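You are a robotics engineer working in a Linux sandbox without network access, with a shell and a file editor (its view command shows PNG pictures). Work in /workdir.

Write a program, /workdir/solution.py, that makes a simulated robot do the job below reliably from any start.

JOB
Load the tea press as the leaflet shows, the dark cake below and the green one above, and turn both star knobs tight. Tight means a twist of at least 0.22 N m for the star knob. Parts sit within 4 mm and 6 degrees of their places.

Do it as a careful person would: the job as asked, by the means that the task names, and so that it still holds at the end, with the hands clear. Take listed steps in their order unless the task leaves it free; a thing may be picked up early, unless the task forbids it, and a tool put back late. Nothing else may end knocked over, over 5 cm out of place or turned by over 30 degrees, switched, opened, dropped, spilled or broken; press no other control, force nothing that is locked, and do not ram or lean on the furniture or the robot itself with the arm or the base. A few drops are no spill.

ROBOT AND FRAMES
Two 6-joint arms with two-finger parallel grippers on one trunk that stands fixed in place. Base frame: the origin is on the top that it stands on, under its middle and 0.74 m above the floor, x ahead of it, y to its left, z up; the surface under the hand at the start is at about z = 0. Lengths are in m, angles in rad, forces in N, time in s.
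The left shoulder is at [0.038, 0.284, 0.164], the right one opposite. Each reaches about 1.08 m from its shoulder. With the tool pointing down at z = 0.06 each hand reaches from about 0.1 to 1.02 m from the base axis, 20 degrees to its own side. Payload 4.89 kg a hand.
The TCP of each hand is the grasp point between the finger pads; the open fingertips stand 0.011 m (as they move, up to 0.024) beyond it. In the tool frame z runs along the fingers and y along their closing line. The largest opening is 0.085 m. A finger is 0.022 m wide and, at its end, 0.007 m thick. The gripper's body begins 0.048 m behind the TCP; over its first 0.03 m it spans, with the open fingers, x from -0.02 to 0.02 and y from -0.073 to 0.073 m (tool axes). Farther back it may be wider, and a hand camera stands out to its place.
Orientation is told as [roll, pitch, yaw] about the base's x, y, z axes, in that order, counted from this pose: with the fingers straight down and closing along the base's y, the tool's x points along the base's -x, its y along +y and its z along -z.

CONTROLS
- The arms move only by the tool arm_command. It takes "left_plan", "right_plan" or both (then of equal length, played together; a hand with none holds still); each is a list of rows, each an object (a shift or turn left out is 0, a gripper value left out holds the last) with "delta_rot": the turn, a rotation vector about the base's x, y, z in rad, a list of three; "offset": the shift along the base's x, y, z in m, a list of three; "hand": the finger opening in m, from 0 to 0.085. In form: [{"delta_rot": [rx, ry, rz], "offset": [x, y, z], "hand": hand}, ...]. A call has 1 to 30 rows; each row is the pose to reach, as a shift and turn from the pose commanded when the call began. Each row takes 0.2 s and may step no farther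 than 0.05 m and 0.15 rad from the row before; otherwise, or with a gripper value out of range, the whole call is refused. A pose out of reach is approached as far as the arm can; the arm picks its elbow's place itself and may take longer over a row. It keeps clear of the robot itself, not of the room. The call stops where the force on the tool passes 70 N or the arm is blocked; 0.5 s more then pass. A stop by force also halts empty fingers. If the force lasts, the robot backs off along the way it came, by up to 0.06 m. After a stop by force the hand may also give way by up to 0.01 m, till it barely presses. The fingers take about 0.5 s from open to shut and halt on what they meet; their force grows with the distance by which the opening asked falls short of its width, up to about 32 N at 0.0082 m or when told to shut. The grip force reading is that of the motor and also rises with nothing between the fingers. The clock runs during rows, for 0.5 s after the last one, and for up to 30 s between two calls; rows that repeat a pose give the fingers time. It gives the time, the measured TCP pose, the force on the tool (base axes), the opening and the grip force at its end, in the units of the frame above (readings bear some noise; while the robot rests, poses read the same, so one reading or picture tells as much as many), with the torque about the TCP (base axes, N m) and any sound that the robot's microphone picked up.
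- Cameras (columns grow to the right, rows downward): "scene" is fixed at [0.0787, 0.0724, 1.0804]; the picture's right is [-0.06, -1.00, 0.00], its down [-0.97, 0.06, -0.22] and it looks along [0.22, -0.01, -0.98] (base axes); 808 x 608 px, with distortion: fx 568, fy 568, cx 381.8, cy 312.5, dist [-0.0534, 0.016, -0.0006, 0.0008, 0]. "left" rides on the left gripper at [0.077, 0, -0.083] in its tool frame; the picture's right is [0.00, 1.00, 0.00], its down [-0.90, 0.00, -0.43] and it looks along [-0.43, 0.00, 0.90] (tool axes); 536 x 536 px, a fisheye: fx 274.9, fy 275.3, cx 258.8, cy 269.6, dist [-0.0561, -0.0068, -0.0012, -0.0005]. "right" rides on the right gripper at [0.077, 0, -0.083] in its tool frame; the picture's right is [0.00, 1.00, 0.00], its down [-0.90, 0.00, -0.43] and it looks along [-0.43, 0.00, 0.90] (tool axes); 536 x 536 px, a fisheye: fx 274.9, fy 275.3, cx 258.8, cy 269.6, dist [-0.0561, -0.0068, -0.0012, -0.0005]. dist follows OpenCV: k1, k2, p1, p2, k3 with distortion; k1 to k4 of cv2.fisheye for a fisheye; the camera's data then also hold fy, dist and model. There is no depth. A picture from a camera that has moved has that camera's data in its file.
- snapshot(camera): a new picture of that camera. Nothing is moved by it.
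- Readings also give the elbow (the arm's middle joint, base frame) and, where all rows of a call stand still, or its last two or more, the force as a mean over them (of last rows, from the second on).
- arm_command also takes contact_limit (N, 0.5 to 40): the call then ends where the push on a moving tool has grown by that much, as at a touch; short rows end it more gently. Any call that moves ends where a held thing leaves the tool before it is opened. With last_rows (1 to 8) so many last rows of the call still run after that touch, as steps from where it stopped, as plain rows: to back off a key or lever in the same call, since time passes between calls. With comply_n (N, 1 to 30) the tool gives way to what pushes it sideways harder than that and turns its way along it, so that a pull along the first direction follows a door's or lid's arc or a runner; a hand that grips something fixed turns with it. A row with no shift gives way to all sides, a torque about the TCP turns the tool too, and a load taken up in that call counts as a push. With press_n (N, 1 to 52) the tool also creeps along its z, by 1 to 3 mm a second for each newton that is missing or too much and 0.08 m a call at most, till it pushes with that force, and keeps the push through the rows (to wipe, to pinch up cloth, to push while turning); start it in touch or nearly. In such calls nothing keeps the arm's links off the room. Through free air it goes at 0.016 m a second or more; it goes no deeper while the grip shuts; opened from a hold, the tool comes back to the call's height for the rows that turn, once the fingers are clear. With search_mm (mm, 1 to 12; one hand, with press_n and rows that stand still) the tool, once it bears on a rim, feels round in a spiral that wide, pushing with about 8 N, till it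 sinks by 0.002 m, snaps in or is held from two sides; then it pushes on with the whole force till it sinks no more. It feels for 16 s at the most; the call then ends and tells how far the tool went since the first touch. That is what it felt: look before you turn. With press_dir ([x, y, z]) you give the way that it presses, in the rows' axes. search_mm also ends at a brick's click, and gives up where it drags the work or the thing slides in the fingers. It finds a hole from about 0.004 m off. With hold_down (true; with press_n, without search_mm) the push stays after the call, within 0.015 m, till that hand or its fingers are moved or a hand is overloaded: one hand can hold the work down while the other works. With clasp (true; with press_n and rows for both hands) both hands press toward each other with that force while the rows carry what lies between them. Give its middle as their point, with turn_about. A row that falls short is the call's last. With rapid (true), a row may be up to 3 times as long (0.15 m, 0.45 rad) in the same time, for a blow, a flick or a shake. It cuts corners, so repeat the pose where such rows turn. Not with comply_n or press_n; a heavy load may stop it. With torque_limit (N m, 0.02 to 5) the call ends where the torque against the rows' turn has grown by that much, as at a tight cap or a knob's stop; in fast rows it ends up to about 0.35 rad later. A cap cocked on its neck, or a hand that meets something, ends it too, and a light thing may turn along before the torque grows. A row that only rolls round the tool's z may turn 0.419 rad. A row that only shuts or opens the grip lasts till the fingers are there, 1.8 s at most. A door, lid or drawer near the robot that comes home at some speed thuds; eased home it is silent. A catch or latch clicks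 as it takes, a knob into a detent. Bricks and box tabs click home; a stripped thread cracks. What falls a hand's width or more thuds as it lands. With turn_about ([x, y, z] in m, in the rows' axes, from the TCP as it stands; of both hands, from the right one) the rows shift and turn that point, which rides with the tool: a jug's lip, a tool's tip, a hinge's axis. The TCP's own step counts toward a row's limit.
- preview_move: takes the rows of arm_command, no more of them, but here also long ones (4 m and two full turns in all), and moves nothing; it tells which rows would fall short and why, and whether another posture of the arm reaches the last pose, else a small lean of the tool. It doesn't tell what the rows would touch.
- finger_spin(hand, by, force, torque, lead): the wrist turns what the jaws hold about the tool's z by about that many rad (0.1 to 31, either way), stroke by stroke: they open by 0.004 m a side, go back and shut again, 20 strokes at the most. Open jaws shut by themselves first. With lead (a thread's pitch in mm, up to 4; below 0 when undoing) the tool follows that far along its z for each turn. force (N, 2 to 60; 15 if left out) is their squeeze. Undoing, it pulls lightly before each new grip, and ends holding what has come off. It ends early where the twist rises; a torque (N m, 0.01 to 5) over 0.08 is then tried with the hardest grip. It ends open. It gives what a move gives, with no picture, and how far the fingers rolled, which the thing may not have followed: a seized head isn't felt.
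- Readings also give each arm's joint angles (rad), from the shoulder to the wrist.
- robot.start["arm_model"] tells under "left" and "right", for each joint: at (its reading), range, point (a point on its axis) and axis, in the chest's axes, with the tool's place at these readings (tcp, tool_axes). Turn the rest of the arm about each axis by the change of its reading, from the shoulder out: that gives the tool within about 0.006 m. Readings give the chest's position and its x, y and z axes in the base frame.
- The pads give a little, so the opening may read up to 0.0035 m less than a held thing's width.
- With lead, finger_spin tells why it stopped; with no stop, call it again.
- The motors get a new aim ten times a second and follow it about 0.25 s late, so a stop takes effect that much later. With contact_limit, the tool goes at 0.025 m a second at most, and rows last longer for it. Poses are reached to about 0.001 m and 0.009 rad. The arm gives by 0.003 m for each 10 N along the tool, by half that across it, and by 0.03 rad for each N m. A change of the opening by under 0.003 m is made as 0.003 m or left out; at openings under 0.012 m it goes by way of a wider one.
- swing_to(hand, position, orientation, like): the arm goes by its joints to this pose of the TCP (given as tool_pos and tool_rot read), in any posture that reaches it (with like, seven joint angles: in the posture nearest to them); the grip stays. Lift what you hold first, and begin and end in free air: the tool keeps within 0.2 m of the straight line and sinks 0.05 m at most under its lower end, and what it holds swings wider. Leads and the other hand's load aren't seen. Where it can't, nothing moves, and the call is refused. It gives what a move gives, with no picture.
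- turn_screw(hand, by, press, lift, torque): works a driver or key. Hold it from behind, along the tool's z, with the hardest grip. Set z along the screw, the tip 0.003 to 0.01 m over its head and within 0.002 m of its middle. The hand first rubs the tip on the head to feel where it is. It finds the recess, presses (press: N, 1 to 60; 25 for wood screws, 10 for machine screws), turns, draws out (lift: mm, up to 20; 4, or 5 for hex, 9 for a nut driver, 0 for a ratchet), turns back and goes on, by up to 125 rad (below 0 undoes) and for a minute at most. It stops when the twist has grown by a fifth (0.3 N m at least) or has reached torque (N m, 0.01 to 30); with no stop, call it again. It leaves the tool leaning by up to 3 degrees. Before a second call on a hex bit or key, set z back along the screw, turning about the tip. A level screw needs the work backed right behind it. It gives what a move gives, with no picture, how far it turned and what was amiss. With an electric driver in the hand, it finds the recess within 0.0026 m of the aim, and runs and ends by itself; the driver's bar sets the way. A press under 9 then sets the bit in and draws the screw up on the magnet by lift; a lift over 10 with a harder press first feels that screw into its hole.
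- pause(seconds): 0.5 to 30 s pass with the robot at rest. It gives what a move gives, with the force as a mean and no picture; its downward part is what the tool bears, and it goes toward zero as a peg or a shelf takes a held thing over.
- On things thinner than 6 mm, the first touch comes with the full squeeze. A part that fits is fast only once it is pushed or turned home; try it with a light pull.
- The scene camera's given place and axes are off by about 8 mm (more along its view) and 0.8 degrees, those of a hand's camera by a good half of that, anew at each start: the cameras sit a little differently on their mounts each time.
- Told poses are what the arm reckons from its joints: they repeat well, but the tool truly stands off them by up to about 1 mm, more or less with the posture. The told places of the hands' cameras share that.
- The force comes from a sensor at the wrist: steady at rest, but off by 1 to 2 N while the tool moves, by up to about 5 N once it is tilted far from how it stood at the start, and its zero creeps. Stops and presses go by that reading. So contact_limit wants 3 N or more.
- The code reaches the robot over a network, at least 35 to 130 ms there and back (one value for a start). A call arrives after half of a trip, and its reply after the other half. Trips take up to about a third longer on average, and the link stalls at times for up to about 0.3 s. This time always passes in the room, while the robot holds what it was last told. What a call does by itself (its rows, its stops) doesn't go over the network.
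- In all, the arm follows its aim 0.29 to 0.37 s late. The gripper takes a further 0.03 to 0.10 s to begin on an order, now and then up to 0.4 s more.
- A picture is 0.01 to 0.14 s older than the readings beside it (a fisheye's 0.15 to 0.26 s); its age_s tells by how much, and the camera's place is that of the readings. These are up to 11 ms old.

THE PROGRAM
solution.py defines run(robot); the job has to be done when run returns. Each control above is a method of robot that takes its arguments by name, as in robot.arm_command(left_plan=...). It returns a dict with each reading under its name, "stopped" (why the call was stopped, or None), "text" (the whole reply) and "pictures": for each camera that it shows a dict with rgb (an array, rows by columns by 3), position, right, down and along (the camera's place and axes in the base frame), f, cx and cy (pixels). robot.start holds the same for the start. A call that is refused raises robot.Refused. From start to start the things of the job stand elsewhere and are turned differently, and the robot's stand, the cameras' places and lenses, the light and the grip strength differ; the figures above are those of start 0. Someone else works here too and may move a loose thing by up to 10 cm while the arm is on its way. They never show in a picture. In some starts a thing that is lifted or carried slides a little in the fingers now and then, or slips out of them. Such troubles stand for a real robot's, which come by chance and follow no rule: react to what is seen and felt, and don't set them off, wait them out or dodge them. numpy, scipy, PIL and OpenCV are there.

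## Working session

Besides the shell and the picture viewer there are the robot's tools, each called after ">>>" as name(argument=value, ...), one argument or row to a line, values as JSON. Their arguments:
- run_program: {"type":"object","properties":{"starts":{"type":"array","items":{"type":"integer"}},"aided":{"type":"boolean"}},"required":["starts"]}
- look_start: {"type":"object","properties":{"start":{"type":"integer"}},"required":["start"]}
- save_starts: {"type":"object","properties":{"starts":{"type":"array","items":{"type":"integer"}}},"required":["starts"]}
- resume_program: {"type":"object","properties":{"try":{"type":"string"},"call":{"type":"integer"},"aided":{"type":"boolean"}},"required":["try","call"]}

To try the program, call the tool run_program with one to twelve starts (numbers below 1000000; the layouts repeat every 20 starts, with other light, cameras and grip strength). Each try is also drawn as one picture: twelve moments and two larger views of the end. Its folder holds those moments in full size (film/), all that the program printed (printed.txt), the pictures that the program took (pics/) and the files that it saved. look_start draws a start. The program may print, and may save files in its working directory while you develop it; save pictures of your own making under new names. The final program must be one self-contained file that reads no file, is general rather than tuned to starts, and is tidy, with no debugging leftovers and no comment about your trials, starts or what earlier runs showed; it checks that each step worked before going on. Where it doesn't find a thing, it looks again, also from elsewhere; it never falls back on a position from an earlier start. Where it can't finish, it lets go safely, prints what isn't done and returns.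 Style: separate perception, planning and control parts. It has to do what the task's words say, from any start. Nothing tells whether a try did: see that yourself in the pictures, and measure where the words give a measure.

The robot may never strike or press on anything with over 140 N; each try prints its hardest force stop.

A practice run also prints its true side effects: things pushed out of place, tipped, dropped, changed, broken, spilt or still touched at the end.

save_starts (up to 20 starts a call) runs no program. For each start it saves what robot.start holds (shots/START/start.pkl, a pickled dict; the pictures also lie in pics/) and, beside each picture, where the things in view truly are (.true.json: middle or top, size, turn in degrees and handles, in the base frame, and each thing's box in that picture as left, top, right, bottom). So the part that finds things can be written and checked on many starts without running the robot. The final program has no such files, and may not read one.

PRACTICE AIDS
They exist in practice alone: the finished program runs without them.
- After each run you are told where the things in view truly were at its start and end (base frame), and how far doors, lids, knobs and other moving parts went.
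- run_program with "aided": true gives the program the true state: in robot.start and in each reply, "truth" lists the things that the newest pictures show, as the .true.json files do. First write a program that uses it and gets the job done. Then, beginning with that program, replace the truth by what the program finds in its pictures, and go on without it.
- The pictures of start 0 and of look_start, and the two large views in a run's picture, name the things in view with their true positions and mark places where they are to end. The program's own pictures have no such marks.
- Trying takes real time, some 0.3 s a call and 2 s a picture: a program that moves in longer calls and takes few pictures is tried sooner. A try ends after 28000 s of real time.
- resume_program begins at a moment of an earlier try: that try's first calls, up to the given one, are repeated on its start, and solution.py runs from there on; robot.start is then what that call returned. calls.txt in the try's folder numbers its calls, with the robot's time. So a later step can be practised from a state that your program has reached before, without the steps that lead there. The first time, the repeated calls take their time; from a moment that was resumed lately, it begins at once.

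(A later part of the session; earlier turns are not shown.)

>>> resume_program(
  try="048_start29568",
  call=291,
  aided=true,
)

```text
start 29568: the program ran to its end; ended at 437 s after 9 calls; force stops 0; side effects: press knob is still touched; picture: runs/051_start29568/film.png
truly, at the start (base frame, m): mould ring middle [0.162, 0.136, 0.015], turned 116.0 degrees; dark tea cake middle [0.362, 0.118, 0.009], turned 68.0 degrees; plunger middle [0.47, -0.22, 0.012], turned 40.0 degrees; mould ring middle [0.22, -0.041, 0.015], turned 40.0 degrees; green tea cake middle [0.327, -0.299, 0.009], turned -24.0 degrees; plunger middle [0.187, -0.141, 0.012], turned 49.0 degrees; pressure cap middle [0.273, 0.243, 0.011], turned 151.0 degrees; yoke bar middle [0.475, 0.011, 0.009], turned 109.0 degrees; star knob middle [0.182, -0.275, 0.012], turned 42.0 degrees; star knob middle [0.486, -0.364, 0.012], turned 14.0 degrees; leaflet middle [0.658, -0.138, 0.133], turned -94.0 degrees
truly, at the end (base frame, m): mould ring middle [0.364, -0.049, 0.072], turned 102.0 degrees; plunger middle [0.363, -0.05, 0.094], turned 70.0 degrees; pressure cap middle [0.363, -0.05, 0.111], turned 151.0 degrees; yoke bar middle [0.364, -0.05, 0.131], turned 90.0 degrees; star knob middle [0.365, -0.115, 0.162], turned 8.0 degrees; star knob middle [0.486, -0.364, 0.012], turned 14.0 degrees; leaflet middle [0.658, -0.138, 0.133], turned -94.0 degrees
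start  tool_pos=[0.366, -0.1161, 0.1857] tool_rot=[0.002, 0.0, 1.969] force=[1.4, -0.5, -0.3] opening=0.0396 [([0.366, -0.116, 0.168], 1, 8.0)]
[{'name': 'star knob', 'centre': [0.366, -0.116, 0.168], 'size': [0.041, 0.041, 0.024], 'yaw': 8.0, 'tilt': 1, 'foot_top_z': [0.156, 0.18]}, {'name': 'star knob', 'centre': [0.486, -0.364, 0.012], 'size': [0.041, 0.041, 0.024], 'yaw': 14.0, 'tilt': 0, 'foot_top_z': [0.0, 0.024]}]
down  tool_pos=[0.3663, -0.1162, 0.1844] tool_rot=[0.002, 0.0, 1.969] force=[1.5, -0.8, -0.7] opening=0.0396 [([0.366, -0.116, 0.167], 1, 8.0)]
down  tool_pos=[0.3663, -0.1161, 0.1832] tool_rot=[0.002, 0.0, 1.969] force=[1.2, -0.2, -0.4] opening=0.0396 [([0.366, -0.116, 0.166], 1, 8.0)]
down  tool_pos=[0.3661, -0.1161, 0.1823] tool_rot=[0.002, 0.0, 1.969] force=[1.1, -0.5, 0.0] opening=0.0396 [([0.366, -0.116, 0.165], 1, 8.0)]
down  tool_pos=[0.3663, -0.116, 0.181] tool_rot=[0.002, 0.0, 1.969] force=[0.8, -0.5, -0.9] opening=0.0396 [([0.366, -0.116, 0.164], 1, 8.0)]
down  tool_pos=[0.366, -0.1159, 0.1798] tool_rot=[0.002, -0.002, 1.969] force=[-0.2, 0.3, -0.9] opening=0.0396 [([0.365, -0.115, 0.162], 4, 8.0)]
down  tool_pos=[0.3659, -0.1158, 0.1791] tool_rot=[0.002, 0.0, 1.969] force=[0.4, -0.2, 0.0] opening=0.0396 [([0.365, -0.115, 0.162], 4, 8.0)]
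down  tool_pos=[0.3659, -0.1158, 0.1791] tool_rot=[0.002, 0.002, 1.969] force=[0.6, 0.3, 1.5] opening=0.0396 [([0.365, -0.115, 0.162], 4, 8.0)]
down  tool_pos=[0.3659, -0.1158, 0.179] tool_rot=[0.001, 0.004, 1.969] force=[-0.1, 0.6, 3.8] opening=0.0396 [([0.365, -0.115, 0.162], 4, 8.0)]
down  tool_pos=[0.3659, -0.1158, 0.179] tool_rot=[0.001, 0.004, 1.969] force=[-0.4, 1.4, 6.1] opening=0.0396 [([0.365, -0.115, 0.162], 4, 8.0)]
```

```bash
cd /workdir && cat runs/051_start29568/printed.txt
```

```text
start  tool_pos=[0.366, -0.1161, 0.1857] tool_rot=[0.002, 0.0, 1.969] force=[1.4, -0.5, -0.3] opening=0.0396 [([0.366, -0.116, 0.168], 1, 8.0)]
[{'name': 'star knob', 'centre': [0.366, -0.116, 0.168], 'size': [0.041, 0.041, 0.024], 'yaw': 8.0, 'tilt': 1, 'foot_top_z': [0.156, 0.18]}, {'name': 'star knob', 'centre': [0.486, -0.364, 0.012], 'size': [0.041, 0.041, 0.024], 'yaw': 14.0, 'tilt': 0, 'foot_top_z': [0.0, 0.024]}]
down  tool_pos=[0.3663, -0.1162, 0.1844] tool_rot=[0.002, 0.0, 1.969] force=[1.5, -0.8, -0.7] opening=0.0396 [([0.366, -0.116, 0.167], 1, 8.0)]
down  tool_pos=[0.3663, -0.1161, 0.1832] tool_rot=[0.002, 0.0, 1.969] force=[1.2, -0.2, -0.4] opening=0.0396 [([0.366, -0.116, 0.166], 1, 8.0)]
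down  tool_pos=[0.3661, -0.1161, 0.1823] tool_rot=[0.002, 0.0, 1.969] force=[1.1, -0.5, 0.0] opening=0.0396 [([0.366, -0.116, 0.165], 1, 8.0)]
down  tool_pos=[0.3663, -0.116, 0.181] tool_rot=[0.002, 0.0, 1.969] force=[0.8, -0.5, -0.9] opening=0.0396 [([0.366, -0.116, 0.164], 1, 8.0)]
down  tool_pos=[0.366, -0.1159, 0.1798] tool_rot=[0.002, -0.002, 1.969] force=[-0.2, 0.3, -0.9] opening=0.0396 [([0.365, -0.115, 0.162], 4, 8.0)]
down  tool_pos=[0.3659, -0.1158, 0.1791] tool_rot=[0.002, 0.0, 1.969] force=[0.4, -0.2, 0.0] opening=0.0396 [([0.365, -0.115, 0.162], 4, 8.0)]
down  tool_pos=[0.3659, -0.1158, 0.1791] tool_rot=[0.002, 0.002, 1.969] force=[0.6, 0.3, 1.5] opening=0.0396 [([0.365, -0.115, 0.162], 4, 8.0)]
down  tool_pos=[0.3659, -0.1158, 0.179] tool_rot=[0.001, 0.004, 1.969] force=[-0.1, 0.6, 3.8] opening=0.0396 [([0.365, -0.115, 0.162], 4, 8.0)]
down  tool_pos=[0.3659, -0.1158, 0.179] tool_rot=[0.001, 0.004, 1.969] force=[-0.4, 1.4, 6.1] opening=0.0396 [([0.365, -0.115, 0.162], 4, 8.0)]
```

```bash
cd /workdir && cat > solution.py <<'EOF'
import numpy as np
def kn(r): return [(t["centre"], t["tilt"]) for t in r.get("truth") or [] if t["name"] == "star knob" and t["centre"][0] < 0.45]
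def run(robot):
    S = {"r": robot.start}
    def go(rows, **k):
        S["r"] = robot.arm_command(left_plan=rows, **k); return S["r"]
    def to(p):
        for _ in range(2):
            go([{}], press_n=1.0) if False else None
            d = np.array(p) - S["aim"]; go([{"offset": d.tolist()}] * 3); S["aim"] = np.array(p)
            break
    S["aim"] = np.array(robot.start["left_tool_pos"])
    axis = np.array([0.3653, -0.1152]); yaw = 1.969
    ex, ey = np.array([np.cos(yaw), np.sin(yaw)]), np.array([-np.sin(yaw), np.cos(yaw)])
    for a, b in [(0, 0), (-0.5, 0), (0, 0), (-1, 0), (0, 0), (-1.5, 0), (0, 0), (1, 0), (0, 0), (2, 0), (0, 0), (0, 1), (0, 0), (0, -1), (0, 0), (0, 2), (0, 0), (0, -2), (0, 0)]:
        p = axis + (a * ex + b * ey) / 1e3
        to([*p, 0.184]); r0 = S["r"]
        to([*p, 0.1785]); r = S["r"]
        print((a, b), "above", (np.array(r0["left_tool_pos"][:2]) - axis).round(4) * 1e3, kn(r0), "| on", (np.array(r["left_tool_pos"][:2]) - axis).round(4) * 1e3, r["left_tool_pos"][2], r["left_force"], kn(r))
        to([*p, 0.186])
EOF
```

```text
(no output)
```

>>> resume_program(
  try="048_start29568",
  call=291,
  aided=true,
)

```text
start 29568: the program ran to its end; ended at 500 s after 57 calls; force stops 1, the hardest at 70 N; side effects: press knob is still touched; picture: runs/052_start29568/film.png
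truly, at the start (base frame, m): mould ring middle [0.162, 0.136, 0.015], turned 116.0 degrees; dark tea cake middle [0.362, 0.118, 0.009], turned 68.0 degrees; plunger middle [0.47, -0.22, 0.012], turned 40.0 degrees; mould ring middle [0.22, -0.041, 0.015], turned 40.0 degrees; green tea cake middle [0.327, -0.299, 0.009], turned -24.0 degrees; plunger middle [0.187, -0.141, 0.012], turned 49.0 degrees; pressure cap middle [0.273, 0.243, 0.011], turned 151.0 degrees; yoke bar middle [0.475, 0.011, 0.009], turned 109.0 degrees; star knob middle [0.182, -0.275, 0.012], turned 42.0 degrees; star knob middle [0.486, -0.364, 0.012], turned 14.0 degrees; leaflet middle [0.658, -0.138, 0.133], turned -94.0 degrees
truly, at the end (base frame, m): mould ring middle [0.364, -0.049, 0.072], turned 102.0 degrees; plunger middle [0.363, -0.05, 0.094], turned 70.0 degrees; mould ring middle [0.365, -0.05, 0.031], turned 55.0 degrees; plunger middle [0.365, -0.049, 0.053], turned 49.0 degrees; yoke bar middle [0.364, -0.05, 0.131], turned 90.0 degrees; star knob middle [0.365, -0.115, 0.169], turned 9.0 degrees; star knob middle [0.486, -0.364, 0.012], turned 14.0 degrees; leaflet middle [0.658, -0.138, 0.133], turned -94.0 degrees
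(0, 0) above [ 0.1 -0.6] [([0.365, -0.116, 0.166], 1)] | on [-0.2  0.2] 0.1781 [1.5, 1.9, 0.5] [([0.365, -0.115, 0.161], 0)]
(-0.5, 0) above [ 0.2 -0.5] [([0.365, -0.115, 0.165], 0)] | on [0.2 0.3] 0.1782 [0.9, 2.0, 0.1] [([0.365, -0.115, 0.161], 0)]
(0, 0) above [-0.3 -0.7] [([0.365, -0.116, 0.166], 0)] | on [0.  0.2] 0.1783 [1.9, 0.5, -0.3] [([0.365, -0.115, 0.161], 0)]
(-1, 0) above [ 0.4 -1.2] [([0.366, -0.117, 0.165], 0)] | on [ 0.3 -0.2] 0.1781 [-0.3, 5.5, 2.7] [([0.365, -0.115, 0.161], 0)]
(0, 0) above [ 0.1 -0.1] [([0.365, -0.115, 0.165], 0)] | on [ 0.1 -0.2] 0.1783 [1.0, 1.3, 1.7] [([0.365, -0.115, 0.161], 0)]
(-1.5, 0) above [ 0.7 -1.2] [([0.366, -0.116, 0.165], 0)] | on [ 0.6 -1.3] 0.1792 [0.1, 1.1, 3.9] [([0.365, -0.115, 0.162], 4)]
(0, 0) above [-0.3  0.2] [([0.364, -0.114, 0.166], 4)] | on [ 0.3 -0.1] 0.1783 [3.6, -1.6, 0.6] [([0.365, -0.115, 0.161], 0)]
(1, 0) above [-0.8  0.3] [([0.364, -0.114, 0.165], 0)] | on [-0.4  1.1] 0.1796 [1.0, -1.0, 4.1] [([0.365, -0.114, 0.162], 5)]
(0, 0) above [-0.7  0. ] [([0.364, -0.115, 0.166], 5)] | on [ 0.1 -0.2] 0.1784 [2.2, -0.9, 1.2] [([0.365, -0.115, 0.161], 0)]
(2, 0) above [-1.2  1.8] [([0.364, -0.113, 0.165], 0)] | on [ 0.4 -0.8] 0.1788 [-0.9, -3.4, -3.0] [([0.365, -0.115, 0.161], 0)]
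(0, 0) above [ 1.5 -1.6] [([0.366, -0.115, 0.167], 0)] | on [ 1.1 -1.2] 0.1803 [-0.8, -0.4, -0.9] [([0.366, -0.115, 0.162], 1)]
(0, 1) above [ 0.8 -2.1] [([0.365, -0.116, 0.167], 1)] | on [ 0.7 -1.8] 0.1798 [1.3, 2.0, -1.1] [([0.365, -0.115, 0.162], 2)]
(0, 0) above [ 1.6 -2.4] [([0.366, -0.116, 0.168], 2)] | on [ 1.3 -2.2] 0.1797 [-0.3, 0.8, -1.0] [([0.365, -0.115, 0.162], 4)]
(0, -1) above [ 2.7 -1.7] [([0.367, -0.115, 0.167], 4)] | on [ 1.4 -1.8] 0.1797 [-2.3, -0.5, -0.4] [([0.366, -0.115, 0.161], 4)]
(0, 0) above [ 1.2 -1.7] [([0.366, -0.115, 0.167], 3)] | on [ 1.3 -1.9] 0.1797 [1.2, -0.1, -0.3] [([0.366, -0.115, 0.161], 3)]
(0, 2) above [ 0.2 -2.5] [([0.364, -0.116, 0.167], 3)] | on [ 0.7 -2.1] 0.1796 [4.6, 1.4, -0.9] [([0.365, -0.115, 0.162], 3)]
(0, 0) above [ 1.9 -2.6] [([0.366, -0.116, 0.167], 3)] | on [ 1.4 -2.2] 0.1796 [0.8, -0.7, -0.5] [([0.366, -0.115, 0.161], 4)]
(0, -2) above [ 3.6 -0.9] [([0.368, -0.114, 0.167], 4)] | on [ 3.7 -1. ] 0.1798 [0.7, -0.5, -1.0] [([0.368, -0.114, 0.162], 4)]
(0, 0) above [ 1.1 -2.2] [([0.365, -0.115, 0.167], 4)] | on [ 1.1 -2. ] 0.1799 [1.4, 0.0, -0.4] [([0.365, -0.115, 0.162], 4)]
```

```bash
cd /workdir && cat runs/052_start29568/printed.txt
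```

```text
(0, 0) above [ 0.1 -0.6] [([0.365, -0.116, 0.166], 1)] | on [-0.2  0.2] 0.1781 [1.5, 1.9, 0.5] [([0.365, -0.115, 0.161], 0)]
(-0.5, 0) above [ 0.2 -0.5] [([0.365, -0.115, 0.165], 0)] | on [0.2 0.3] 0.1782 [0.9, 2.0, 0.1] [([0.365, -0.115, 0.161], 0)]
(0, 0) above [-0.3 -0.7] [([0.365, -0.116, 0.166], 0)] | on [0.  0.2] 0.1783 [1.9, 0.5, -0.3] [([0.365, -0.115, 0.161], 0)]
(-1, 0) above [ 0.4 -1.2] [([0.366, -0.117, 0.165], 0)] | on [ 0.3 -0.2] 0.1781 [-0.3, 5.5, 2.7] [([0.365, -0.115, 0.161], 0)]
(0, 0) above [ 0.1 -0.1] [([0.365, -0.115, 0.165], 0)] | on [ 0.1 -0.2] 0.1783 [1.0, 1.3, 1.7] [([0.365, -0.115, 0.161], 0)]
(-1.5, 0) above [ 0.7 -1.2] [([0.366, -0.116, 0.165], 0)] | on [ 0.6 -1.3] 0.1792 [0.1, 1.1, 3.9] [([0.365, -0.115, 0.162], 4)]
(0, 0) above [-0.3  0.2] [([0.364, -0.114, 0.166], 4)] | on [ 0.3 -0.1] 0.1783 [3.6, -1.6, 0.6] [([0.365, -0.115, 0.161], 0)]
(1, 0) above [-0.8  0.3] [([0.364, -0.114, 0.165], 0)] | on [-0.4  1.1] 0.1796 [1.0, -1.0, 4.1] [([0.365, -0.114, 0.162], 5)]
(0, 0) above [-0.7  0. ] [([0.364, -0.115, 0.166], 5)] | on [ 0.1 -0.2] 0.1784 [2.2, -0.9, 1.2] [([0.365, -0.115, 0.161], 0)]
(2, 0) above [-1.2  1.8] [([0.364, -0.113, 0.165], 0)] | on [ 0.4 -0.8] 0.1788 [-0.9, -3.4, -3.0] [([0.365, -0.115, 0.161], 0)]
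(0, 0) above [ 1.5 -1.6] [([0.366, -0.115, 0.167], 0)] | on [ 1.1 -1.2] 0.1803 [-0.8, -0.4, -0.9] [([0.366, -0.115, 0.162], 1)]
(0, 1) above [ 0.8 -2.1] [([0.365, -0.116, 0.167], 1)] | on [ 0.7 -1.8] 0.1798 [1.3, 2.0, -1.1] [([0.365, -0.115, 0.162], 2)]
(0, 0) above [ 1.6 -2.4] [([0.366, -0.116, 0.168], 2)] | on [ 1.3 -2.2] 0.1797 [-0.3, 0.8, -1.0] [([0.365, -0.115, 0.162], 4)]
(0, -1) above [ 2.7 -1.7] [([0.367, -0.115, 0.167], 4)] | on [ 1.4 -1.8] 0.1797 [-2.3, -0.5, -0.4] [([0.366, -0.115, 0.161], 4)]
(0, 0) above [ 1.2 -1.7] [([0.366, -0.115, 0.167], 3)] | on [ 1.3 -1.9] 0.1797 [1.2, -0.1, -0.3] [([0.366, -0.115, 0.161], 3)]
(0, 2) above [ 0.2 -2.5] [([0.364, -0.116, 0.167], 3)] | on [ 0.7 -2.1] 0.1796 [4.6, 1.4, -0.9] [([0.365, -0.115, 0.162], 3)]
(0, 0) above [ 1.9 -2.6] [([0.366, -0.116, 0.167], 3)] | on [ 1.4 -2.2] 0.1796 [0.8, -0.7, -0.5] [([0.366, -0.115, 0.161], 4)]
(0, -2) above [ 3.6 -0.9] [([0.368, -0.114, 0.167], 4)] | on [ 3.7 -1. ] 0.1798 [0.7, -0.5, -1.0] [([0.368, -0.114, 0.162], 4)]
(0, 0) above [ 1.1 -2.2] [([0.365, -0.115, 0.167], 4)] | on [ 1.1 -2. ] 0.1799 [1.4, 0.0, -0.4] [([0.365, -0.115, 0.162], 4)]
```

```bash
cd /workdir && cat > solution.py <<'EOF'
import numpy as np
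def kn(r): return [(t["centre"], t["tilt"]) for t in r.get("truth") or [] if t["name"] == "star knob" and t["centre"][0] < 0.45]
def run(robot):
    S = {"r": robot.start}
    axis = np.array([0.3653, -0.1152]); yaw = 1.969
    ex, ey = np.array([np.cos(yaw), np.sin(yaw)]), np.array([-np.sin(yaw), np.cos(yaw)])
    def go(rows, **k):
        S["r"] = robot.arm_command(left_plan=rows, **k); return S["r"]
    def rel(r):
        d = np.array(r["left_tool_pos"][:2]) - axis
        return f"({d @ ex * 1e3:.1f},{d @ ey * 1e3:.1f}) z{r['left_tool_pos'][2]} F{r['left_force']} {kn(r)} t{r['clock']}"
    def to(p):
        for _ in range(3):
            d = np.array(p) - S["r"]["left_tool_pos"]
            if np.linalg.norm(d) < 0.0003: break
            go([{"offset": d.tolist()}] * 3)
    for a, b in [(-1.5, -0.5), (0, 0), (1.5, 0), (0, 1.5), (0, -1.5), (2.2, 1), (-2.2, 1), (0, 2.5), (0.3, 0.3)]:
        p = axis + (a * ex + b * ey) / 1e3
        go([{"offset": [0, 0, 0.185 - S["r"]["left_tool_pos"][2]]}] * 2)
        to([*p, 0.185]); print((a, b), "above", rel(S["r"]))
        go([{"offset": [0, 0, -0.004 * k]} for k in (1, 2, 3)], contact_limit=4.0); print("    on", rel(S["r"]))
        r = go([{}] * 2, press_n=4.0, search_mm=2.5); print("    search", rel(r), r["stopped"], [l for l in r["text"].split("\n") if "felt" in l or "search" in l or "touch" in l][:2])
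EOF
```

```text
(no output)
```

>>> resume_program(
  try="048_start29568",
  call=291,
  aided=true,
)

```text
start 29568: the program ran to its end; ended at 574 s after 50 calls; force stops 0; side effects: press knob is still touched; picture: runs/053_start29568/film.png
truly, at the start (base frame, m): mould ring middle [0.162, 0.136, 0.015], turned 116.0 degrees; dark tea cake middle [0.362, 0.118, 0.009], turned 68.0 degrees; plunger middle [0.47, -0.22, 0.012], turned 40.0 degrees; mould ring middle [0.22, -0.041, 0.015], turned 40.0 degrees; green tea cake middle [0.327, -0.299, 0.009], turned -24.0 degrees; plunger middle [0.187, -0.141, 0.012], turned 49.0 degrees; pressure cap middle [0.273, 0.243, 0.011], turned 151.0 degrees; yoke bar middle [0.475, 0.011, 0.009], turned 109.0 degrees; star knob middle [0.182, -0.275, 0.012], turned 42.0 degrees; star knob middle [0.486, -0.364, 0.012], turned 14.0 degrees; leaflet middle [0.658, -0.138, 0.133], turned -94.0 degrees
truly, at the end (base frame, m): mould ring middle [0.364, -0.049, 0.072], turned 102.0 degrees; plunger middle [0.363, -0.05, 0.094], turned 70.0 degrees; mould ring middle [0.365, -0.05, 0.031], turned 55.0 degrees; plunger middle [0.365, -0.049, 0.053], turned 49.0 degrees; yoke bar middle [0.364, -0.05, 0.131], turned 90.0 degrees; star knob middle [0.365, -0.115, 0.161], turned 9.0 degrees; star knob middle [0.486, -0.364, 0.012], turned 14.0 degrees; leaflet middle [0.658, -0.138, 0.133], turned -94.0 degrees
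58.7
    search (0.9,0.1) z0.1786 F[0.5, 0.2, 4.3] [([0.365, -0.115, 0.161], 1)] t476.1 None ['the left tool went since the first touch: [-0.0003, -0.0001, 0.0001]']
(0, 1.5) above (-0.5,1.5) z0.1854 F[1.5, -0.5, -1.1] [([0.364, -0.116, 0.168], 1)] t481.0
    on (0.4,0.0) z0.1787 F[4.5, 1.7, 1.4] [([0.365, -0.115, 0.161], 0)] t482.4
    search (0.3,0.6) z0.1785 F[-6.7, -6.3, 2.8] [([0.365, -0.115, 0.161], 0)] t499.6 None ['the left tool went since the first touch: [-0.0005, -0.0004, -0.0002]']
(0, -1.5) above (0.4,-1.0) z0.1847 F[0.6, -1.3, 0.0] [([0.367, -0.114, 0.167], 0)] t504.5
    on (0.1,0.7) z0.1784 F[-2.8, -1.3, 1.0] [([0.365, -0.115, 0.161], 0)] t505.9
    search (0.1,0.7) z0.1783 F[0.9, -0.2, 0.8] [([0.365, -0.115, 0.161], 0)] t510.5 stopped in row 2 (left hand): it sank and bears again, or is held from two sides; the commanded pose is now the measured one ['the left tool went since the first touch: [0.0, 0.0, 0.0]']
(2.2, 1) above (2.4,1.3) z0.1847 F[1.7, 0.1, 0.0] [([0.364, -0.113, 0.167], 0)] t515.5
    on (1.6,0.7) z0.1799 F[0.6, -1.2, 0.0] [([0.365, -0.114, 0.162], 5)] t516.8
    search (7.8,5.0) z0.1796 F[0.0, 0.7, 4.0] [([0.358, -0.11, 0.161], 8)] t527.8 None ['the left tool went since the first touch: [-0.0065, 0.0041, -0.0005]']
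(-2.2, 1) above (-2.3,1.1) z0.185 F[1.7, 0.0, -0.5] [([0.366, -0.118, 0.167], 8)] t530.2
    on (-2.4,1.0) z0.181 F[1.1, -0.9, 0.0] [([0.366, -0.118, 0.163], 8)] t531.5
    search (0.6,0.6) z0.1791 F[1.4, -1.0, 0.5] [([0.365, -0.115, 0.161], 0)] t541.1 stopped in row 2 (left hand): it sank and bears again, or is held from two sides; the commanded pose is now the measured one ['the left tool went since the first touch: [-0.0008, 0.003, -0.002]']
(0, 2.5) above (0.1,2.7) z0.1848 F[1.0, -0.2, -0.3] [([0.363, -0.116, 0.166], 0)] t543.5
    on (0.0,0.6) z0.1794 F[6.3, 4.0, 1.6] [([0.365, -0.115, 0.161], 0)] t544.8
    search (1.2,1.6) z0.1799 F[1.1, 0.0, 4.2] [([0.365, -0.114, 0.161], 5)] t562.0 None ['the left tool went since the first touch: [-0.0013, 0.0006, 0.0004]']
(0.3, 0.3) above (0.4,-0.5) z0.1851 F[1.2, -0.1, -0.1] [([0.367, -0.114, 0.167], 5)] t566.9
    on (0.3,-0.6) z0.1806 F[1.3, -0.8, 0.7] [([0.367, -0.114, 0.162], 5)] t568.2
    search (0.5,0.8) z0.1793 F[0.3, 0.2, 0.9] [([0.365, -0.115, 0.161], 0)] t573.7 stopped in row 2 (left hand): it sank and bears again, or is held from two sides; the commanded pose is now the measured one ['the left tool went since the first touch: [-0.0013, -0.0005, -0.0016]']
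```

```bash
cd /workdir && cut -c1-420 runs/053_start29568/printed.txt
```

```text
(-1.5, -0.5) above (-1.3,-0.6) z0.1852 F[1.1, -0.3, -0.8] [([0.366, -0.116, 0.168], 1)] t432.1
    on (-0.6,-0.3) z0.179 F[1.2, -0.1, 0.5] [([0.365, -0.115, 0.162], 4)] t433.4
    search (0.3,-0.2) z0.178 F[1.0, 0.8, 0.9] [([0.365, -0.115, 0.161], 0)] t442.1 stopped in row 2 (left hand): it sank and bears again, or is held from two sides; the commanded pose is now the measured one ['the left tool went since the first touch: [-0.0006, 0.001, -0.0009]']
(0, 0) above (-0.5,-1.0) z0.1845 F[0.5, -0.3, -0.7] [([0.366, -0.115, 0.167], 0)] t447.0
    on (0.2,-0.4) z0.1794 F[1.2, 0.3, 0.0] [([0.365, -0.115, 0.162], 0)] t448.3
    search (0.6,0.1) z0.1782 F[2.2, -0.2, 0.4] [([0.365, -0.115, 0.161], 0)] t452.5 stopped in row 2 (left hand): it sank and bears again, or is held from two sides; the commanded pose is now the measured one ['the left tool went since the first touch: [-0.0009, 0.0003, 0.0001]']
(1.5, 0) above (1.8,0.2) z0.1854 F[0.8, 0.0, -1.1] [([0.364, -0.113, 0.168], 0)] t457.4
    on (0.5,-0.3) z0.1784 F[1.9, -3.6, -3.3] [([0.365, -0.115, 0.161], 0)] t458.7
    search (0.9,0.1) z0.1786 F[0.5, 0.2, 4.3] [([0.365, -0.115, 0.161], 1)] t476.1 None ['the left tool went since the first touch: [-0.0003, -0.0001, 0.0001]']
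(0, 1.5) above (-0.5,1.5) z0.1854 F[1.5, -0.5, -1.1] [([0.364, -0.116, 0.168], 1)] t481.0
    on (0.4,0.0) z0.1787 F[4.5, 1.7, 1.4] [([0.365, -0.115, 0.161], 0)] t482.4
    search (0.3,0.6) z0.1785 F[-6.7, -6.3, 2.8] [([0.365, -0.115, 0.161], 0)] t499.6 None ['the left tool went since the first touch: [-0.0005, -0.0004, -0.0002]']
(0, -1.5) above (0.4,-1.0) z0.1847 F[0.6, -1.3, 0.0] [([0.367, -0.114, 0.167], 0)] t504.5
    on (0.1,0.7) z0.1784 F[-2.8, -1.3, 1.0] [([0.365, -0.115, 0.161], 0)] t505.9
    search (0.1,0.7) z0.1783 F[0.9, -0.2, 0.8] [([0.365, -0.115, 0.161], 0)] t510.5 stopped in row 2 (left hand): it sank and bears again, or is held from two sides; the commanded pose is now the measured one ['the left tool went since the first touch: [0.0, 0.0, 0.0]']
(2.2, 1) above (2.4,1.3) z0.1847 F[1.7, 0.1, 0.0] [([0.364, -0.113, 0.167], 0)] t515.5
    on (1.6,0.7) z0.1799 F[0.6, -1.2, 0.0] [([0.365, -0.114, 0.162], 5)] t516.8
    search (7.8,5.0) z0.1796 F[0.0, 0.7, 4.0] [([0.358, -0.11, 0.161], 8)] t527.8 None ['the left tool went since the first touch: [-0.0065, 0.0041, -0.0005]']
(-2.2, 1) above (-2.3,1.1) z0.185 F[1.7, 0.0, -0.5] [([0.366, -0.118, 0.167], 8)] t530.2
    on (-2.4,1.0) z0.181 F[1.1, -0.9, 0.0] [([0.366, -0.118, 0.163], 8)] t531.5
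    search (0.6,0.6) z0.1791 F[1.4, -1.0, 0.5] [([0.365, -0.115, 0.161], 0)] t541.1 stopped in row 2 (left hand): it sank and bears again, or is held from two sides; the commanded pose is now the measured one ['the left tool went since the first touch: [-0.0008, 0.003, -0.002]']
(0, 2.5) above (0.1,2.7) z0.1848 F[1.0, -0.2, -0.3] [([0.363, -0.116, 0.166], 0)] t543.5
    on (0.0,0.6) z0.1794 F[6.3, 4.0, 1.6] [([0.365, -0.115, 0.161], 0)] t544.8
    search (1.2,1.6) z0.1799 F[1.1, 0.0, 4.2] [([0.365, -0.114, 0.161], 5)] t562.0 None ['the left tool went since the first touch: [-0.0013, 0.0006, 0.0004]']
(0.3, 0.3) above (0.4,-0.5) z0.1851 F[1.2, -0.1, -0.1] [([0.367, -0.114, 0.167], 5)] t566.9
    on (0.3,-0.6) z0.1806 F[1.3, -0.8, 0.7] [([0.367, -0.114, 0.162], 5)] t568.2
    search (0.5,0.8) z0.1793 F[0.3, 0.2, 0.9] [([0.365, -0.115, 0.161], 0)] t573.7 stopped in row 2 (left hand): it sank and bears again, or is held from two sides; the commanded pose is now the measured one ['the left tool went since the first touch: [-0.0013, -0.0005, -0.0016]']
```

```bash
cd /workdir && cat > solution.py <<'EOF'
import numpy as np
def kn(r): return [(t["centre"][2], t["tilt"]) for t in r.get("truth") or [] if t["name"] == "star knob" and t["centre"][0] < 0.45]
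def run(robot):
    S = {"r": robot.start}
    axis = np.array([0.3651, -0.1150]); yaw = 1.969
    ex, ey = np.array([np.cos(yaw), np.sin(yaw)]), np.array([-np.sin(yaw), np.cos(yaw)])
    E = np.array([ex, ey])
    def go(rows, **k):
        S["r"] = robot.arm_command(left_plan=rows, **k); return S["r"]
    def pos(): return np.array(S["r"]["left_tool_pos"])
    def rel():
        r = S["r"]; d = E @ (pos()[:2] - axis) * 1e3; f = E @ r["left_force"][:2]
        return f"({d[0]:4.1f},{d[1]:4.1f}) z{pos()[2] * 1e3:.1f} F({f[0]:.0f},{f[1]:.0f},{r['left_force'][2]:.0f}) {kn(r)}"
    def to(p):
        go([{"offset": [0, 0, 0.02]}] * 2)
        for _ in range(3):
            d = np.array([*p, 0.1855]) - pos()
            if np.linalg.norm(d) < 0.0004: break
            go([{"offset": d.tolist()}] * 3)
    def lower(): go([{"offset": [0, 0, -0.004 * k]} for k in (1, 2, 3)], contact_limit=4.0)
    for a, b in [(-1.5, 0), (1.5, 0), (-2, 0), (2, 0), (-1.2, 1.2), (1.2, -1.2), (0, 2), (0, -2), (-1, 0), (1, 0), (0, 0), (2.5, 0), (-2.5, 0), (1.6, 1.6), (-1.6, -1.6), (-1.3, 0), (1.3, 0)]:
        for _ in range(3):
            if kn(S["r"])[0][1] <= 1: break
            to(axis); lower()
        to(axis + (a * ex + b * ey) / 1e3); line = f"{(a, b)} above {rel()}"; above = pos()
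        lower(); line += f" | on {rel()}"
        drawn = (pos() - above)[:2]
        shift = drawn + 0.0007 * np.sign(drawn @ ex) * ex
        go([{"offset": [*shift, 0]}] * 3, press_n=4.0); line += f" | nudged {rel()}"
        print(line)
EOF
```

```text
(no output)
```

>>> resume_program(
  try="048_start29568",
  call=291,
  aided=true,
)

```text
start 29568: the program ran to its end; ended at 546 s after 95 calls; force stops 0; side effects: press knob is still touched; picture: runs/054_start29568/film.png
truly, at the start (base frame, m): mould ring middle [0.162, 0.136, 0.015], turned 116.0 degrees; dark tea cake middle [0.362, 0.118, 0.009], turned 68.0 degrees; plunger middle [0.47, -0.22, 0.012], turned 40.0 degrees; mould ring middle [0.22, -0.041, 0.015], turned 40.0 degrees; green tea cake middle [0.327, -0.299, 0.009], turned -24.0 degrees; plunger middle [0.187, -0.141, 0.012], turned 49.0 degrees; pressure cap middle [0.273, 0.243, 0.011], turned 151.0 degrees; yoke bar middle [0.475, 0.011, 0.009], turned 109.0 degrees; star knob middle [0.182, -0.275, 0.012], turned 42.0 degrees; star knob middle [0.486, -0.364, 0.012], turned 14.0 degrees; leaflet middle [0.658, -0.138, 0.133], turned -94.0 degrees
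truly, at the end (base frame, m): mould ring middle [0.364, -0.049, 0.072], turned 102.0 degrees; plunger middle [0.363, -0.05, 0.094], turned 70.0 degrees; mould ring middle [0.365, -0.05, 0.031], turned 55.0 degrees; plunger middle [0.365, -0.049, 0.053], turned 49.0 degrees; yoke bar middle [0.364, -0.05, 0.131], turned 90.0 degrees; star knob middle [0.364, -0.112, 0.162], turned 7.0 degrees; star knob middle [0.486, -0.364, 0.012], turned 14.0 degrees; leaflet middle [0.658, -0.138, 0.133], turned -94.0 degrees
185.6 F(-2,-1,-0) [(0.168, 0)] | on ( 0.7,-0.3) z178.3 F(-0,-1,0) [(0.161, 0)] | nudged ( 0.7,-0.3) z178.3 F(2,-0,7) [(0.161, 0)]
(-2, 0) above (-1.7, 0.2) z185.9 F(-0,-1,0) [(0.168, 0)] | on (-0.4,-0.2) z178.0 F(2,-3,1) [(0.161, 0)] | nudged (-0.4,-0.2) z178.0 F(-1,-1,3) [(0.161, 0)]
(2, 0) above ( 2.0, 0.1) z185.7 F(-1,-1,-1) [(0.168, 0)] | on ( 0.3,-0.3) z178.6 F(-5,-1,-1) [(0.161, 0)] | nudged ( 0.3,-0.3) z178.6 F(1,-0,6) [(0.161, 0)]
(-1.2, 1.2) above (-1.5, 1.3) z185.5 F(-1,-0,-1) [(0.168, 0)] | on ( 0.0,-0.2) z178.5 F(1,-3,1) [(0.161, 0)] | nudged (-0.0,-0.3) z178.5 F(-0,-1,5) [(0.161, 0)]
(1.2, -1.2) above ( 1.3,-1.5) z185.5 F(-1,-1,-1) [(0.168, 0)] | on ( 0.3,-0.3) z178.4 F(-4,2,0) [(0.161, 0)] | nudged ( 0.2,-0.3) z178.4 F(-1,1,4) [(0.161, 0)]
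(0, 2) above ( 1.1, 1.8) z185.3 F(-2,-1,-1) [(0.167, 0)] | on ( 0.2,-0.1) z179.1 F(-1,6,-1) [(0.161, 0)] | nudged ( 0.1,-0.2) z179.0 F(7,9,6) [(0.161, 0)]
(0, -2) above (-0.1,-1.8) z184.6 F(-1,-1,-0) [(0.166, 0)] | on (-0.1, 0.0) z179.0 F(-0,4,1) [(0.161, 0)] | nudged (-0.1, 0.0) z179.0 F(-2,2,5) [(0.161, 0)]
(-1, 0) above (-1.0, 0.5) z185.3 F(-1,-1,-0) [(0.167, 0)] | on (-0.4, 0.2) z178.6 F(-0,-1,1) [(0.161, 0)] | nudged (-0.4, 0.2) z178.6 F(-2,2,5) [(0.161, 0)]
(1, 0) above ( 0.8,-0.1) z185.9 F(-0,-1,-1) [(0.168, 0)] | on (-0.2,-0.1) z178.7 F(-1,-1,1) [(0.161, 0)] | nudged (-0.2,-0.1) z178.7 F(2,-3,3) [(0.161, 0)]
(0, 0) above (-0.4,-0.5) z185.2 F(-1,-0,-0) [(0.167, 0)] | on (-0.1, 0.0) z178.6 F(-0,-1,1) [(0.161, 0)] | nudged (-0.1, 0.0) z178.6 F(-2,-3,5) [(0.161, 0)]
(2.5, 0) above ( 2.9,-0.1) z184.8 F(-0,-1,-0) [(0.167, 0)] | on ( 0.4, 0.0) z178.1 F(-3,-3,-3) [(0.161, 0)] | nudged ( 0.3,-0.0) z178.0 F(8,0,8) [(0.161, 0)]
(-2.5, 0) above (-2.1, 0.7) z185.3 F(-0,-1,-0) [(0.168, 0)] | on (-1.5, 0.1) z178.0 F(-1,-1,0) [(0.161, 0)] | nudged (-1.5, 0.1) z178.0 F(-2,1,5) [(0.161, 0)]
(1.6, 1.6) above ( 1.6, 1.9) z185.3 F(-0,-1,-1) [(0.168, 0)] | on ( 1.3, 1.8) z179.3 F(-1,-1,2) [(0.162, 0)] | nudged ( 0.9, 1.4) z179.4 F(-0,-1,4) [(0.162, 0)]
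(-1.6, -1.6) above (-0.8,-1.5) z185.1 F(-1,-1,-0) [(0.168, 0)] | on (-1.2,-0.2) z178.7 F(-4,2,1) [(0.161, 0)] | nudged (-1.3,-0.2) z178.7 F(2,3,3) [(0.161, 0)]
(-1.3, 0) above (-1.4,-0.2) z185.7 F(-1,-0,-1) [(0.167, 0)] | on (-1.4,-0.2) z178.5 F(-1,-1,1) [(0.161, 0)] | nudged (-1.5,-0.2) z178.5 F(2,1,3) [(0.161, 0)]
(1.3, 0) above ( 1.4,-0.2) z185.2 F(-1,-0,-1) [(0.167, 0)] | on ( 1.5,-0.2) z180.1 F(-1,-1,0) [(0.162, 0)] | nudged ( 2.2,-0.2) z180.0 F(-1,-1,4) [(0.162, 0)]
```

```bash
cd /workdir && cut -c1-420 runs/054_start29568/printed.txt
```

```text
(-1.5, 0) above (-1.4, 0.4) z185.6 F(-1,-1,-0) [(0.168, 1)] | on (-1.0,-0.0) z179.4 F(-1,-1,-0) [(0.162, 4)] | nudged (-0.8,-0.0) z178.9 F(1,-0,6) [(0.161, 3)]
(1.5, 0) above ( 1.4,-0.2) z185.6 F(-2,-1,-0) [(0.168, 0)] | on ( 0.7,-0.3) z178.3 F(-0,-1,0) [(0.161, 0)] | nudged ( 0.7,-0.3) z178.3 F(2,-0,7) [(0.161, 0)]
(-2, 0) above (-1.7, 0.2) z185.9 F(-0,-1,0) [(0.168, 0)] | on (-0.4,-0.2) z178.0 F(2,-3,1) [(0.161, 0)] | nudged (-0.4,-0.2) z178.0 F(-1,-1,3) [(0.161, 0)]
(2, 0) above ( 2.0, 0.1) z185.7 F(-1,-1,-1) [(0.168, 0)] | on ( 0.3,-0.3) z178.6 F(-5,-1,-1) [(0.161, 0)] | nudged ( 0.3,-0.3) z178.6 F(1,-0,6) [(0.161, 0)]
(-1.2, 1.2) above (-1.5, 1.3) z185.5 F(-1,-0,-1) [(0.168, 0)] | on ( 0.0,-0.2) z178.5 F(1,-3,1) [(0.161, 0)] | nudged (-0.0,-0.3) z178.5 F(-0,-1,5) [(0.161, 0)]
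(1.2, -1.2) above ( 1.3,-1.5) z185.5 F(-1,-1,-1) [(0.168, 0)] | on ( 0.3,-0.3) z178.4 F(-4,2,0) [(0.161, 0)] | nudged ( 0.2,-0.3) z178.4 F(-1,1,4) [(0.161, 0)]
(0, 2) above ( 1.1, 1.8) z185.3 F(-2,-1,-1) [(0.167, 0)] | on ( 0.2,-0.1) z179.1 F(-1,6,-1) [(0.161, 0)] | nudged ( 0.1,-0.2) z179.0 F(7,9,6) [(0.161, 0)]
(0, -2) above (-0.1,-1.8) z184.6 F(-1,-1,-0) [(0.166, 0)] | on (-0.1, 0.0) z179.0 F(-0,4,1) [(0.161, 0)] | nudged (-0.1, 0.0) z179.0 F(-2,2,5) [(0.161, 0)]
(-1, 0) above (-1.0, 0.5) z185.3 F(-1,-1,-0) [(0.167, 0)] | on (-0.4, 0.2) z178.6 F(-0,-1,1) [(0.161, 0)] | nudged (-0.4, 0.2) z178.6 F(-2,2,5) [(0.161, 0)]
(1, 0) above ( 0.8,-0.1) z185.9 F(-0,-1,-1) [(0.168, 0)] | on (-0.2,-0.1) z178.7 F(-1,-1,1) [(0.161, 0)] | nudged (-0.2,-0.1) z178.7 F(2,-3,3) [(0.161, 0)]
(0, 0) above (-0.4,-0.5) z185.2 F(-1,-0,-0) [(0.167, 0)] | on (-0.1, 0.0) z178.6 F(-0,-1,1) [(0.161, 0)] | nudged (-0.1, 0.0) z178.6 F(-2,-3,5) [(0.161, 0)]
(2.5, 0) above ( 2.9,-0.1) z184.8 F(-0,-1,-0) [(0.167, 0)] | on ( 0.4, 0.0) z178.1 F(-3,-3,-3) [(0.161, 0)] | nudged ( 0.3,-0.0) z178.0 F(8,0,8) [(0.161, 0)]
(-2.5, 0) above (-2.1, 0.7) z185.3 F(-0,-1,-0) [(0.168, 0)] | on (-1.5, 0.1) z178.0 F(-1,-1,0) [(0.161, 0)] | nudged (-1.5, 0.1) z178.0 F(-2,1,5) [(0.161, 0)]
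(1.6, 1.6) above ( 1.6, 1.9) z185.3 F(-0,-1,-1) [(0.168, 0)] | on ( 1.3, 1.8) z179.3 F(-1,-1,2) [(0.162, 0)] | nudged ( 0.9, 1.4) z179.4 F(-0,-1,4) [(0.162, 0)]
(-1.6, -1.6) above (-0.8,-1.5) z185.1 F(-1,-1,-0) [(0.168, 0)] | on (-1.2,-0.2) z178.7 F(-4,2,1) [(0.161, 0)] | nudged (-1.3,-0.2) z178.7 F(2,3,3) [(0.161, 0)]
(-1.3, 0) above (-1.4,-0.2) z185.7 F(-1,-0,-1) [(0.167, 0)] | on (-1.4,-0.2) z178.5 F(-1,-1,1) [(0.161, 0)] | nudged (-1.5,-0.2) z178.5 F(2,1,3) [(0.161, 0)]
(1.3, 0) above ( 1.4,-0.2) z185.2 F(-1,-0,-1) [(0.167, 0)] | on ( 1.5,-0.2) z180.1 F(-1,-1,0) [(0.162, 0)] | nudged ( 2.2,-0.2) z180.0 F(-1,-1,4) [(0.162, 0)]
```

```bash
cd /workdir && ./mk.sh final && cat dev/lib.py; cat dev/t26.py; cat dev/t27.py; cat dev/cock.py; sed -n '/^def calibrate/,/^def /p' src/b_perception.py; ls runs/048_start29568/pics | grep png | sort -n | head -40 | tr '\n' ' '; cat runs/048_start29568/pics/282_left.json
```

```text
import pickle,json,time,sys,glob,re
exec(''.join(open(f'/workdir/src/{n}.py').read() for n in ('a_things','b_perception','c_planning','d_control','e_job')))
np.set_printoptions(precision=1,suppress=True,linewidth=200)
KIND={k.name:k for k in KINDS}
def load(run): return pickle.load(open(f'{run}/out.pkl','rb'))
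def view_of(p):
    pic=dict(p['pic']); pic['rgb']=cv2.imdecode(pic['rgb'],cv2.IMREAD_COLOR)
    f=hand_balls(p['opening'])[:-7]; f[:,:3]=to_outer(p['pose'],f[:,:3])
    return View(pic,p['corr'],p['table'],f)
def hand_view(p):
    v=view_of(p); axes=v.told[1]@p['mount'][1].T
    return v.inside(v.told[0]-axes@p['mount'][0],axes)
def draw(v,p,h=80,k=2,c=None,gain=1.3):
    if c is None: c=v.project(to_outer(p.pose,np.array([[0,0,p.kind.height/2]])))[0].astype(int).clip(h,535-h)
    im=cv2.resize(np.float32(v.rgb[c[1]-h:c[1]+h,c[0]-h:c[0]+h,::-1])*gain,None,fx=k,fy=k,interpolation=cv2.INTER_CUBIC).clip(0,255).astype(np.uint8)
    if p is not None:
      for u in v.project(to_outer(p.pose,visible_edges(v,p.kind.edges,p.pose)[:,:3])): cv2.circle(im,tuple(np.round((u-c+h+.5)*k-.5).astype(int).tolist()),1,(255,0,255),-1)
    return im
def sheet(ims,n=4,name='dev/a.png'):
    ims=list(ims)
    while len(ims)%n: ims.append(ims[0]*0)
    cv2.imwrite('/workdir/'+name,np.vstack([np.hstack(ims[i:i+n]) for i in range(0,len(ims),n)]))
def label(im,t):
    cv2.putText(im,t,(3,14),0,0.45,(0,0,0),3); cv2.putText(im,t,(3,14),0,0.45,(255,255,255),1); return im
def true_in_hand(p,name):
    T=[t for t in p['truth'] or [] if t['name']==name]
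    if not T: return None
    t=min(T,key=lambda t:np.linalg.norm(np.array(t['centre'])-p['pose'][:3]))
    return (np.array(t['centre'])-p['pose'][:3])@p['axes'], t['tilt']
def fitted(press,top): return [Part(l.kind,press+pose_of(z=l.seat)) for l in LAYERS if l.seat+l.kind.height<top+0.003]
exec(open('/workdir/dev/lib.py').read())
np.set_printoptions(precision=3)
run='/workdir/runs/033_start1000'
def V(name,corr=np.zeros(6),table=None):
    p=json.load(open(f'{run}/pics/{name}.json')); p['rgb']=cv2.imread(f'{run}/pics/{name}.png')[...,::-1]
    return View(p,corr,table)
cal={}
for side,ns,sw in (('left',(17,21,24,28,32,35,39,42),(7,10,14)),('right',(63,66,69,73,77,80,84,87),(52,56,59))):
    S=[V(f'{n:03d}_{side}') for n in sw]
    if side=='left': press=find_press(S)
    vs=[V(f'{n:03d}_{side}') for n in ns]
    press,corr,err=calibrate(vs[:5],press,np.zeros(6)); press,corr,err=calibrate(vs,press,corr)
    table=np.median([v.table for v in S],0); print(side,press,corr,err,table,[v.table for v in S])
    cal[side]=corr,table
pickle.dump(cal,open('/tmp/cal1000.pkl','wb'))
ims=[]
for name in '007_left 014_left 161_left 219_left 115_right 118_right 122_right 125_right 171_right 174_right 229_right 287_right'.split():
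    v=V(name,*cal[name.split('_')[1]])
    pose=pose_of(0.286,0.331)
    part=fit_part(v,DARK_CAKE,pose,0.012)
    fp,support=fit_outline(v,DARK_CAKE.edges,pose,pose_of(0.012,0.012))
    pts=level_grid((-.015,.015),(-.015,.015),0.017,0.002).reshape(-1,3)
    tint=np.median(v.tints(to_outer(pose,pts)[None])[0],0)
    ring=np.median(v.tints(to_outer(pose,round_edge(0.045,0)[:,:3])[None])[0],0)
    sp=[p[:2] for k,p in spot_parts(v,area_round(pose,0.1),0) if k is DARK_CAKE]
    print(name,part.pose[:2],'trust %.2f support %.2f'%(part.trust,support),'tint',tint,'round',ring,table_round(v,DARK_CAKE,pose),sp)
    ims.append(label(draw(v,None,c=v.project(pose[:3]).astype(int).clip(80,455)),name))
sheet(ims,4)
exec(open('/workdir/dev/lib.py').read())
np.set_printoptions(precision=4)
run='/workdir/runs/033_start6105'
def V(name,corr=np.zeros(6),table=None):
    p=json.load(open(f'{run}/pics/{name}.json')); p['rgb']=cv2.imread(f'{run}/pics/{name}.png')[...,::-1]
    return View(p,corr,table)
fs=sorted(glob.glob(f'{run}/pics/*_left.png'),key=lambda f:int(f.split('/')[-1].split('_')[0]))
names=[f.split('/')[-1][:-4] for f in fs]; print(names[:13])
S=[V(n) for n in names[1:4]]; press=find_press(S)
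vs=[V(n) for n in names[4:12]]
press,corr,err=calibrate(vs[:5],press,np.zeros(6)); press,corr,err=calibrate(vs,press,corr)
print(press,corr,err,[to_outer(press,np.array([[s*ROD_OFFSET,0,0]]))[0] for s in (-1,1)])
# deliberate mis-starts of the knobs, for practice only
_C = dict(tries={}, fake=False, mode=None)
_start = Job.start_knob
def _start2(self, side):
    if _C['mode'] is None: _C['mode'] = int(abs(self.robot.start['left_tool_pos'][0]) * 1e4) % 2
    n = _C['tries'][side] = _C['tries'].get(side, 0) + 1
    _C['off'] = n == 1
    _C['fake'] = n == 1 and (side > 0) == bool(_C['mode'])
    try: return _start(self, side)
    finally: _C['off'] = _C['fake'] = False
Job.start_knob = _start2
_bring = Job.bring
def _bring2(self, place, entry, yaws):
    if _C.get('off') and self.arm.held.kind is KNOB:
        rng = np.random.default_rng(int(_S['clock'] * 10))
        off = rng.uniform(0.003, 0.005) * heading(rng.uniform(0, 6.3)); _log('NOTE OFF', off, 'fake', _C['fake'])
        place = place + off
    return _bring(self, place, entry, yaws)
Job.bring = _bring2
_pull = Arm.stands_pull
def _pull2(self):
    r = _pull(self); _log('NOTE pull', r, [(t['centre'], t['tilt']) for t in _S['truth'] or [] if t['name'] == 'star knob' and gap(t['centre'], self.position) < 0.02])
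    return r or _C['fake']
Arm.stands_pull = _pull2
def calibrate(views, press, correction):
    """Fit the pose of the press and the mounting error of the camera that took the views.

    Also returns the median misfit in pixels.
    """
    free = [X, Y, YAW]
    press, guess = press.copy(), np.r_[press[free], correction]
    models = [press_edges(to_inner(press, view.position)) for view in views]

    def adopt(values):
        press[free] = values[:3]
        for view in views:
            view.correct(values[3:])

    def misfit(values):
        adopt(values)
        rows = [np.sum((view.project(to_outer(press, edges[:, :3]), float) - pixels) * normals, 1)
                for view, edges, (pixels, normals) in zip(views, models, found)]
        return np.concatenate(rows + [values[3:6] / 0.01, values[6:] / 0.02])

    for reach in (18, 12, 7, 4, 2, 2):
        adopt(guess)
        found = [nearest_edges(view, edges, press, reach) for view, edges in zip(views, models)]
        guess = least_squares(misfit, guess, loss="cauchy", f_scale=reach / 5, x_scale=1e-3, max_nfev=12).x
    error = float(np.median(np.abs(misfit(guess))))
    return press, guess[3:], error


# -- The far end of the table, and the leaflet on its stand

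def find_table_end(views):
000_left.png 000_right.png 000_scene.png 007_left.png 010_left.png 014_left.png 017_left.png 021_left.png 024_left.png 028_left.png 032_left.png 035_left.png 039_left.png 042_left.png 052_right.png 056_right.png 059_right.png 063_right.png 066_right.png 069_right.png 073_right.png 077_right.png 080_right.png 084_right.png 087_right.png 091_right.png 097_right.png 101_right.png 108_right.png 111_right.png 119_right.png 123_right.png 132_right.png 135_right.png 142_right.png 146_right.png 154_right.png 158_right.png 165_right.png 168_right.png {"position": [0.1489, -0.2096, 0.1126], "right": [0.8884, 0.4591, -0.0039], "down": [0.417, -0.8033, 0.4253], "along": [0.1921, -0.3795, -0.905], "f": 274.9, "cx": 258.8, "cy": 269.6, "fy": 275.3, "dist": [-0.0561, -0.0068, -0.0012, -0.0005], "model": "fisheye", "age_s": 0.191}
```

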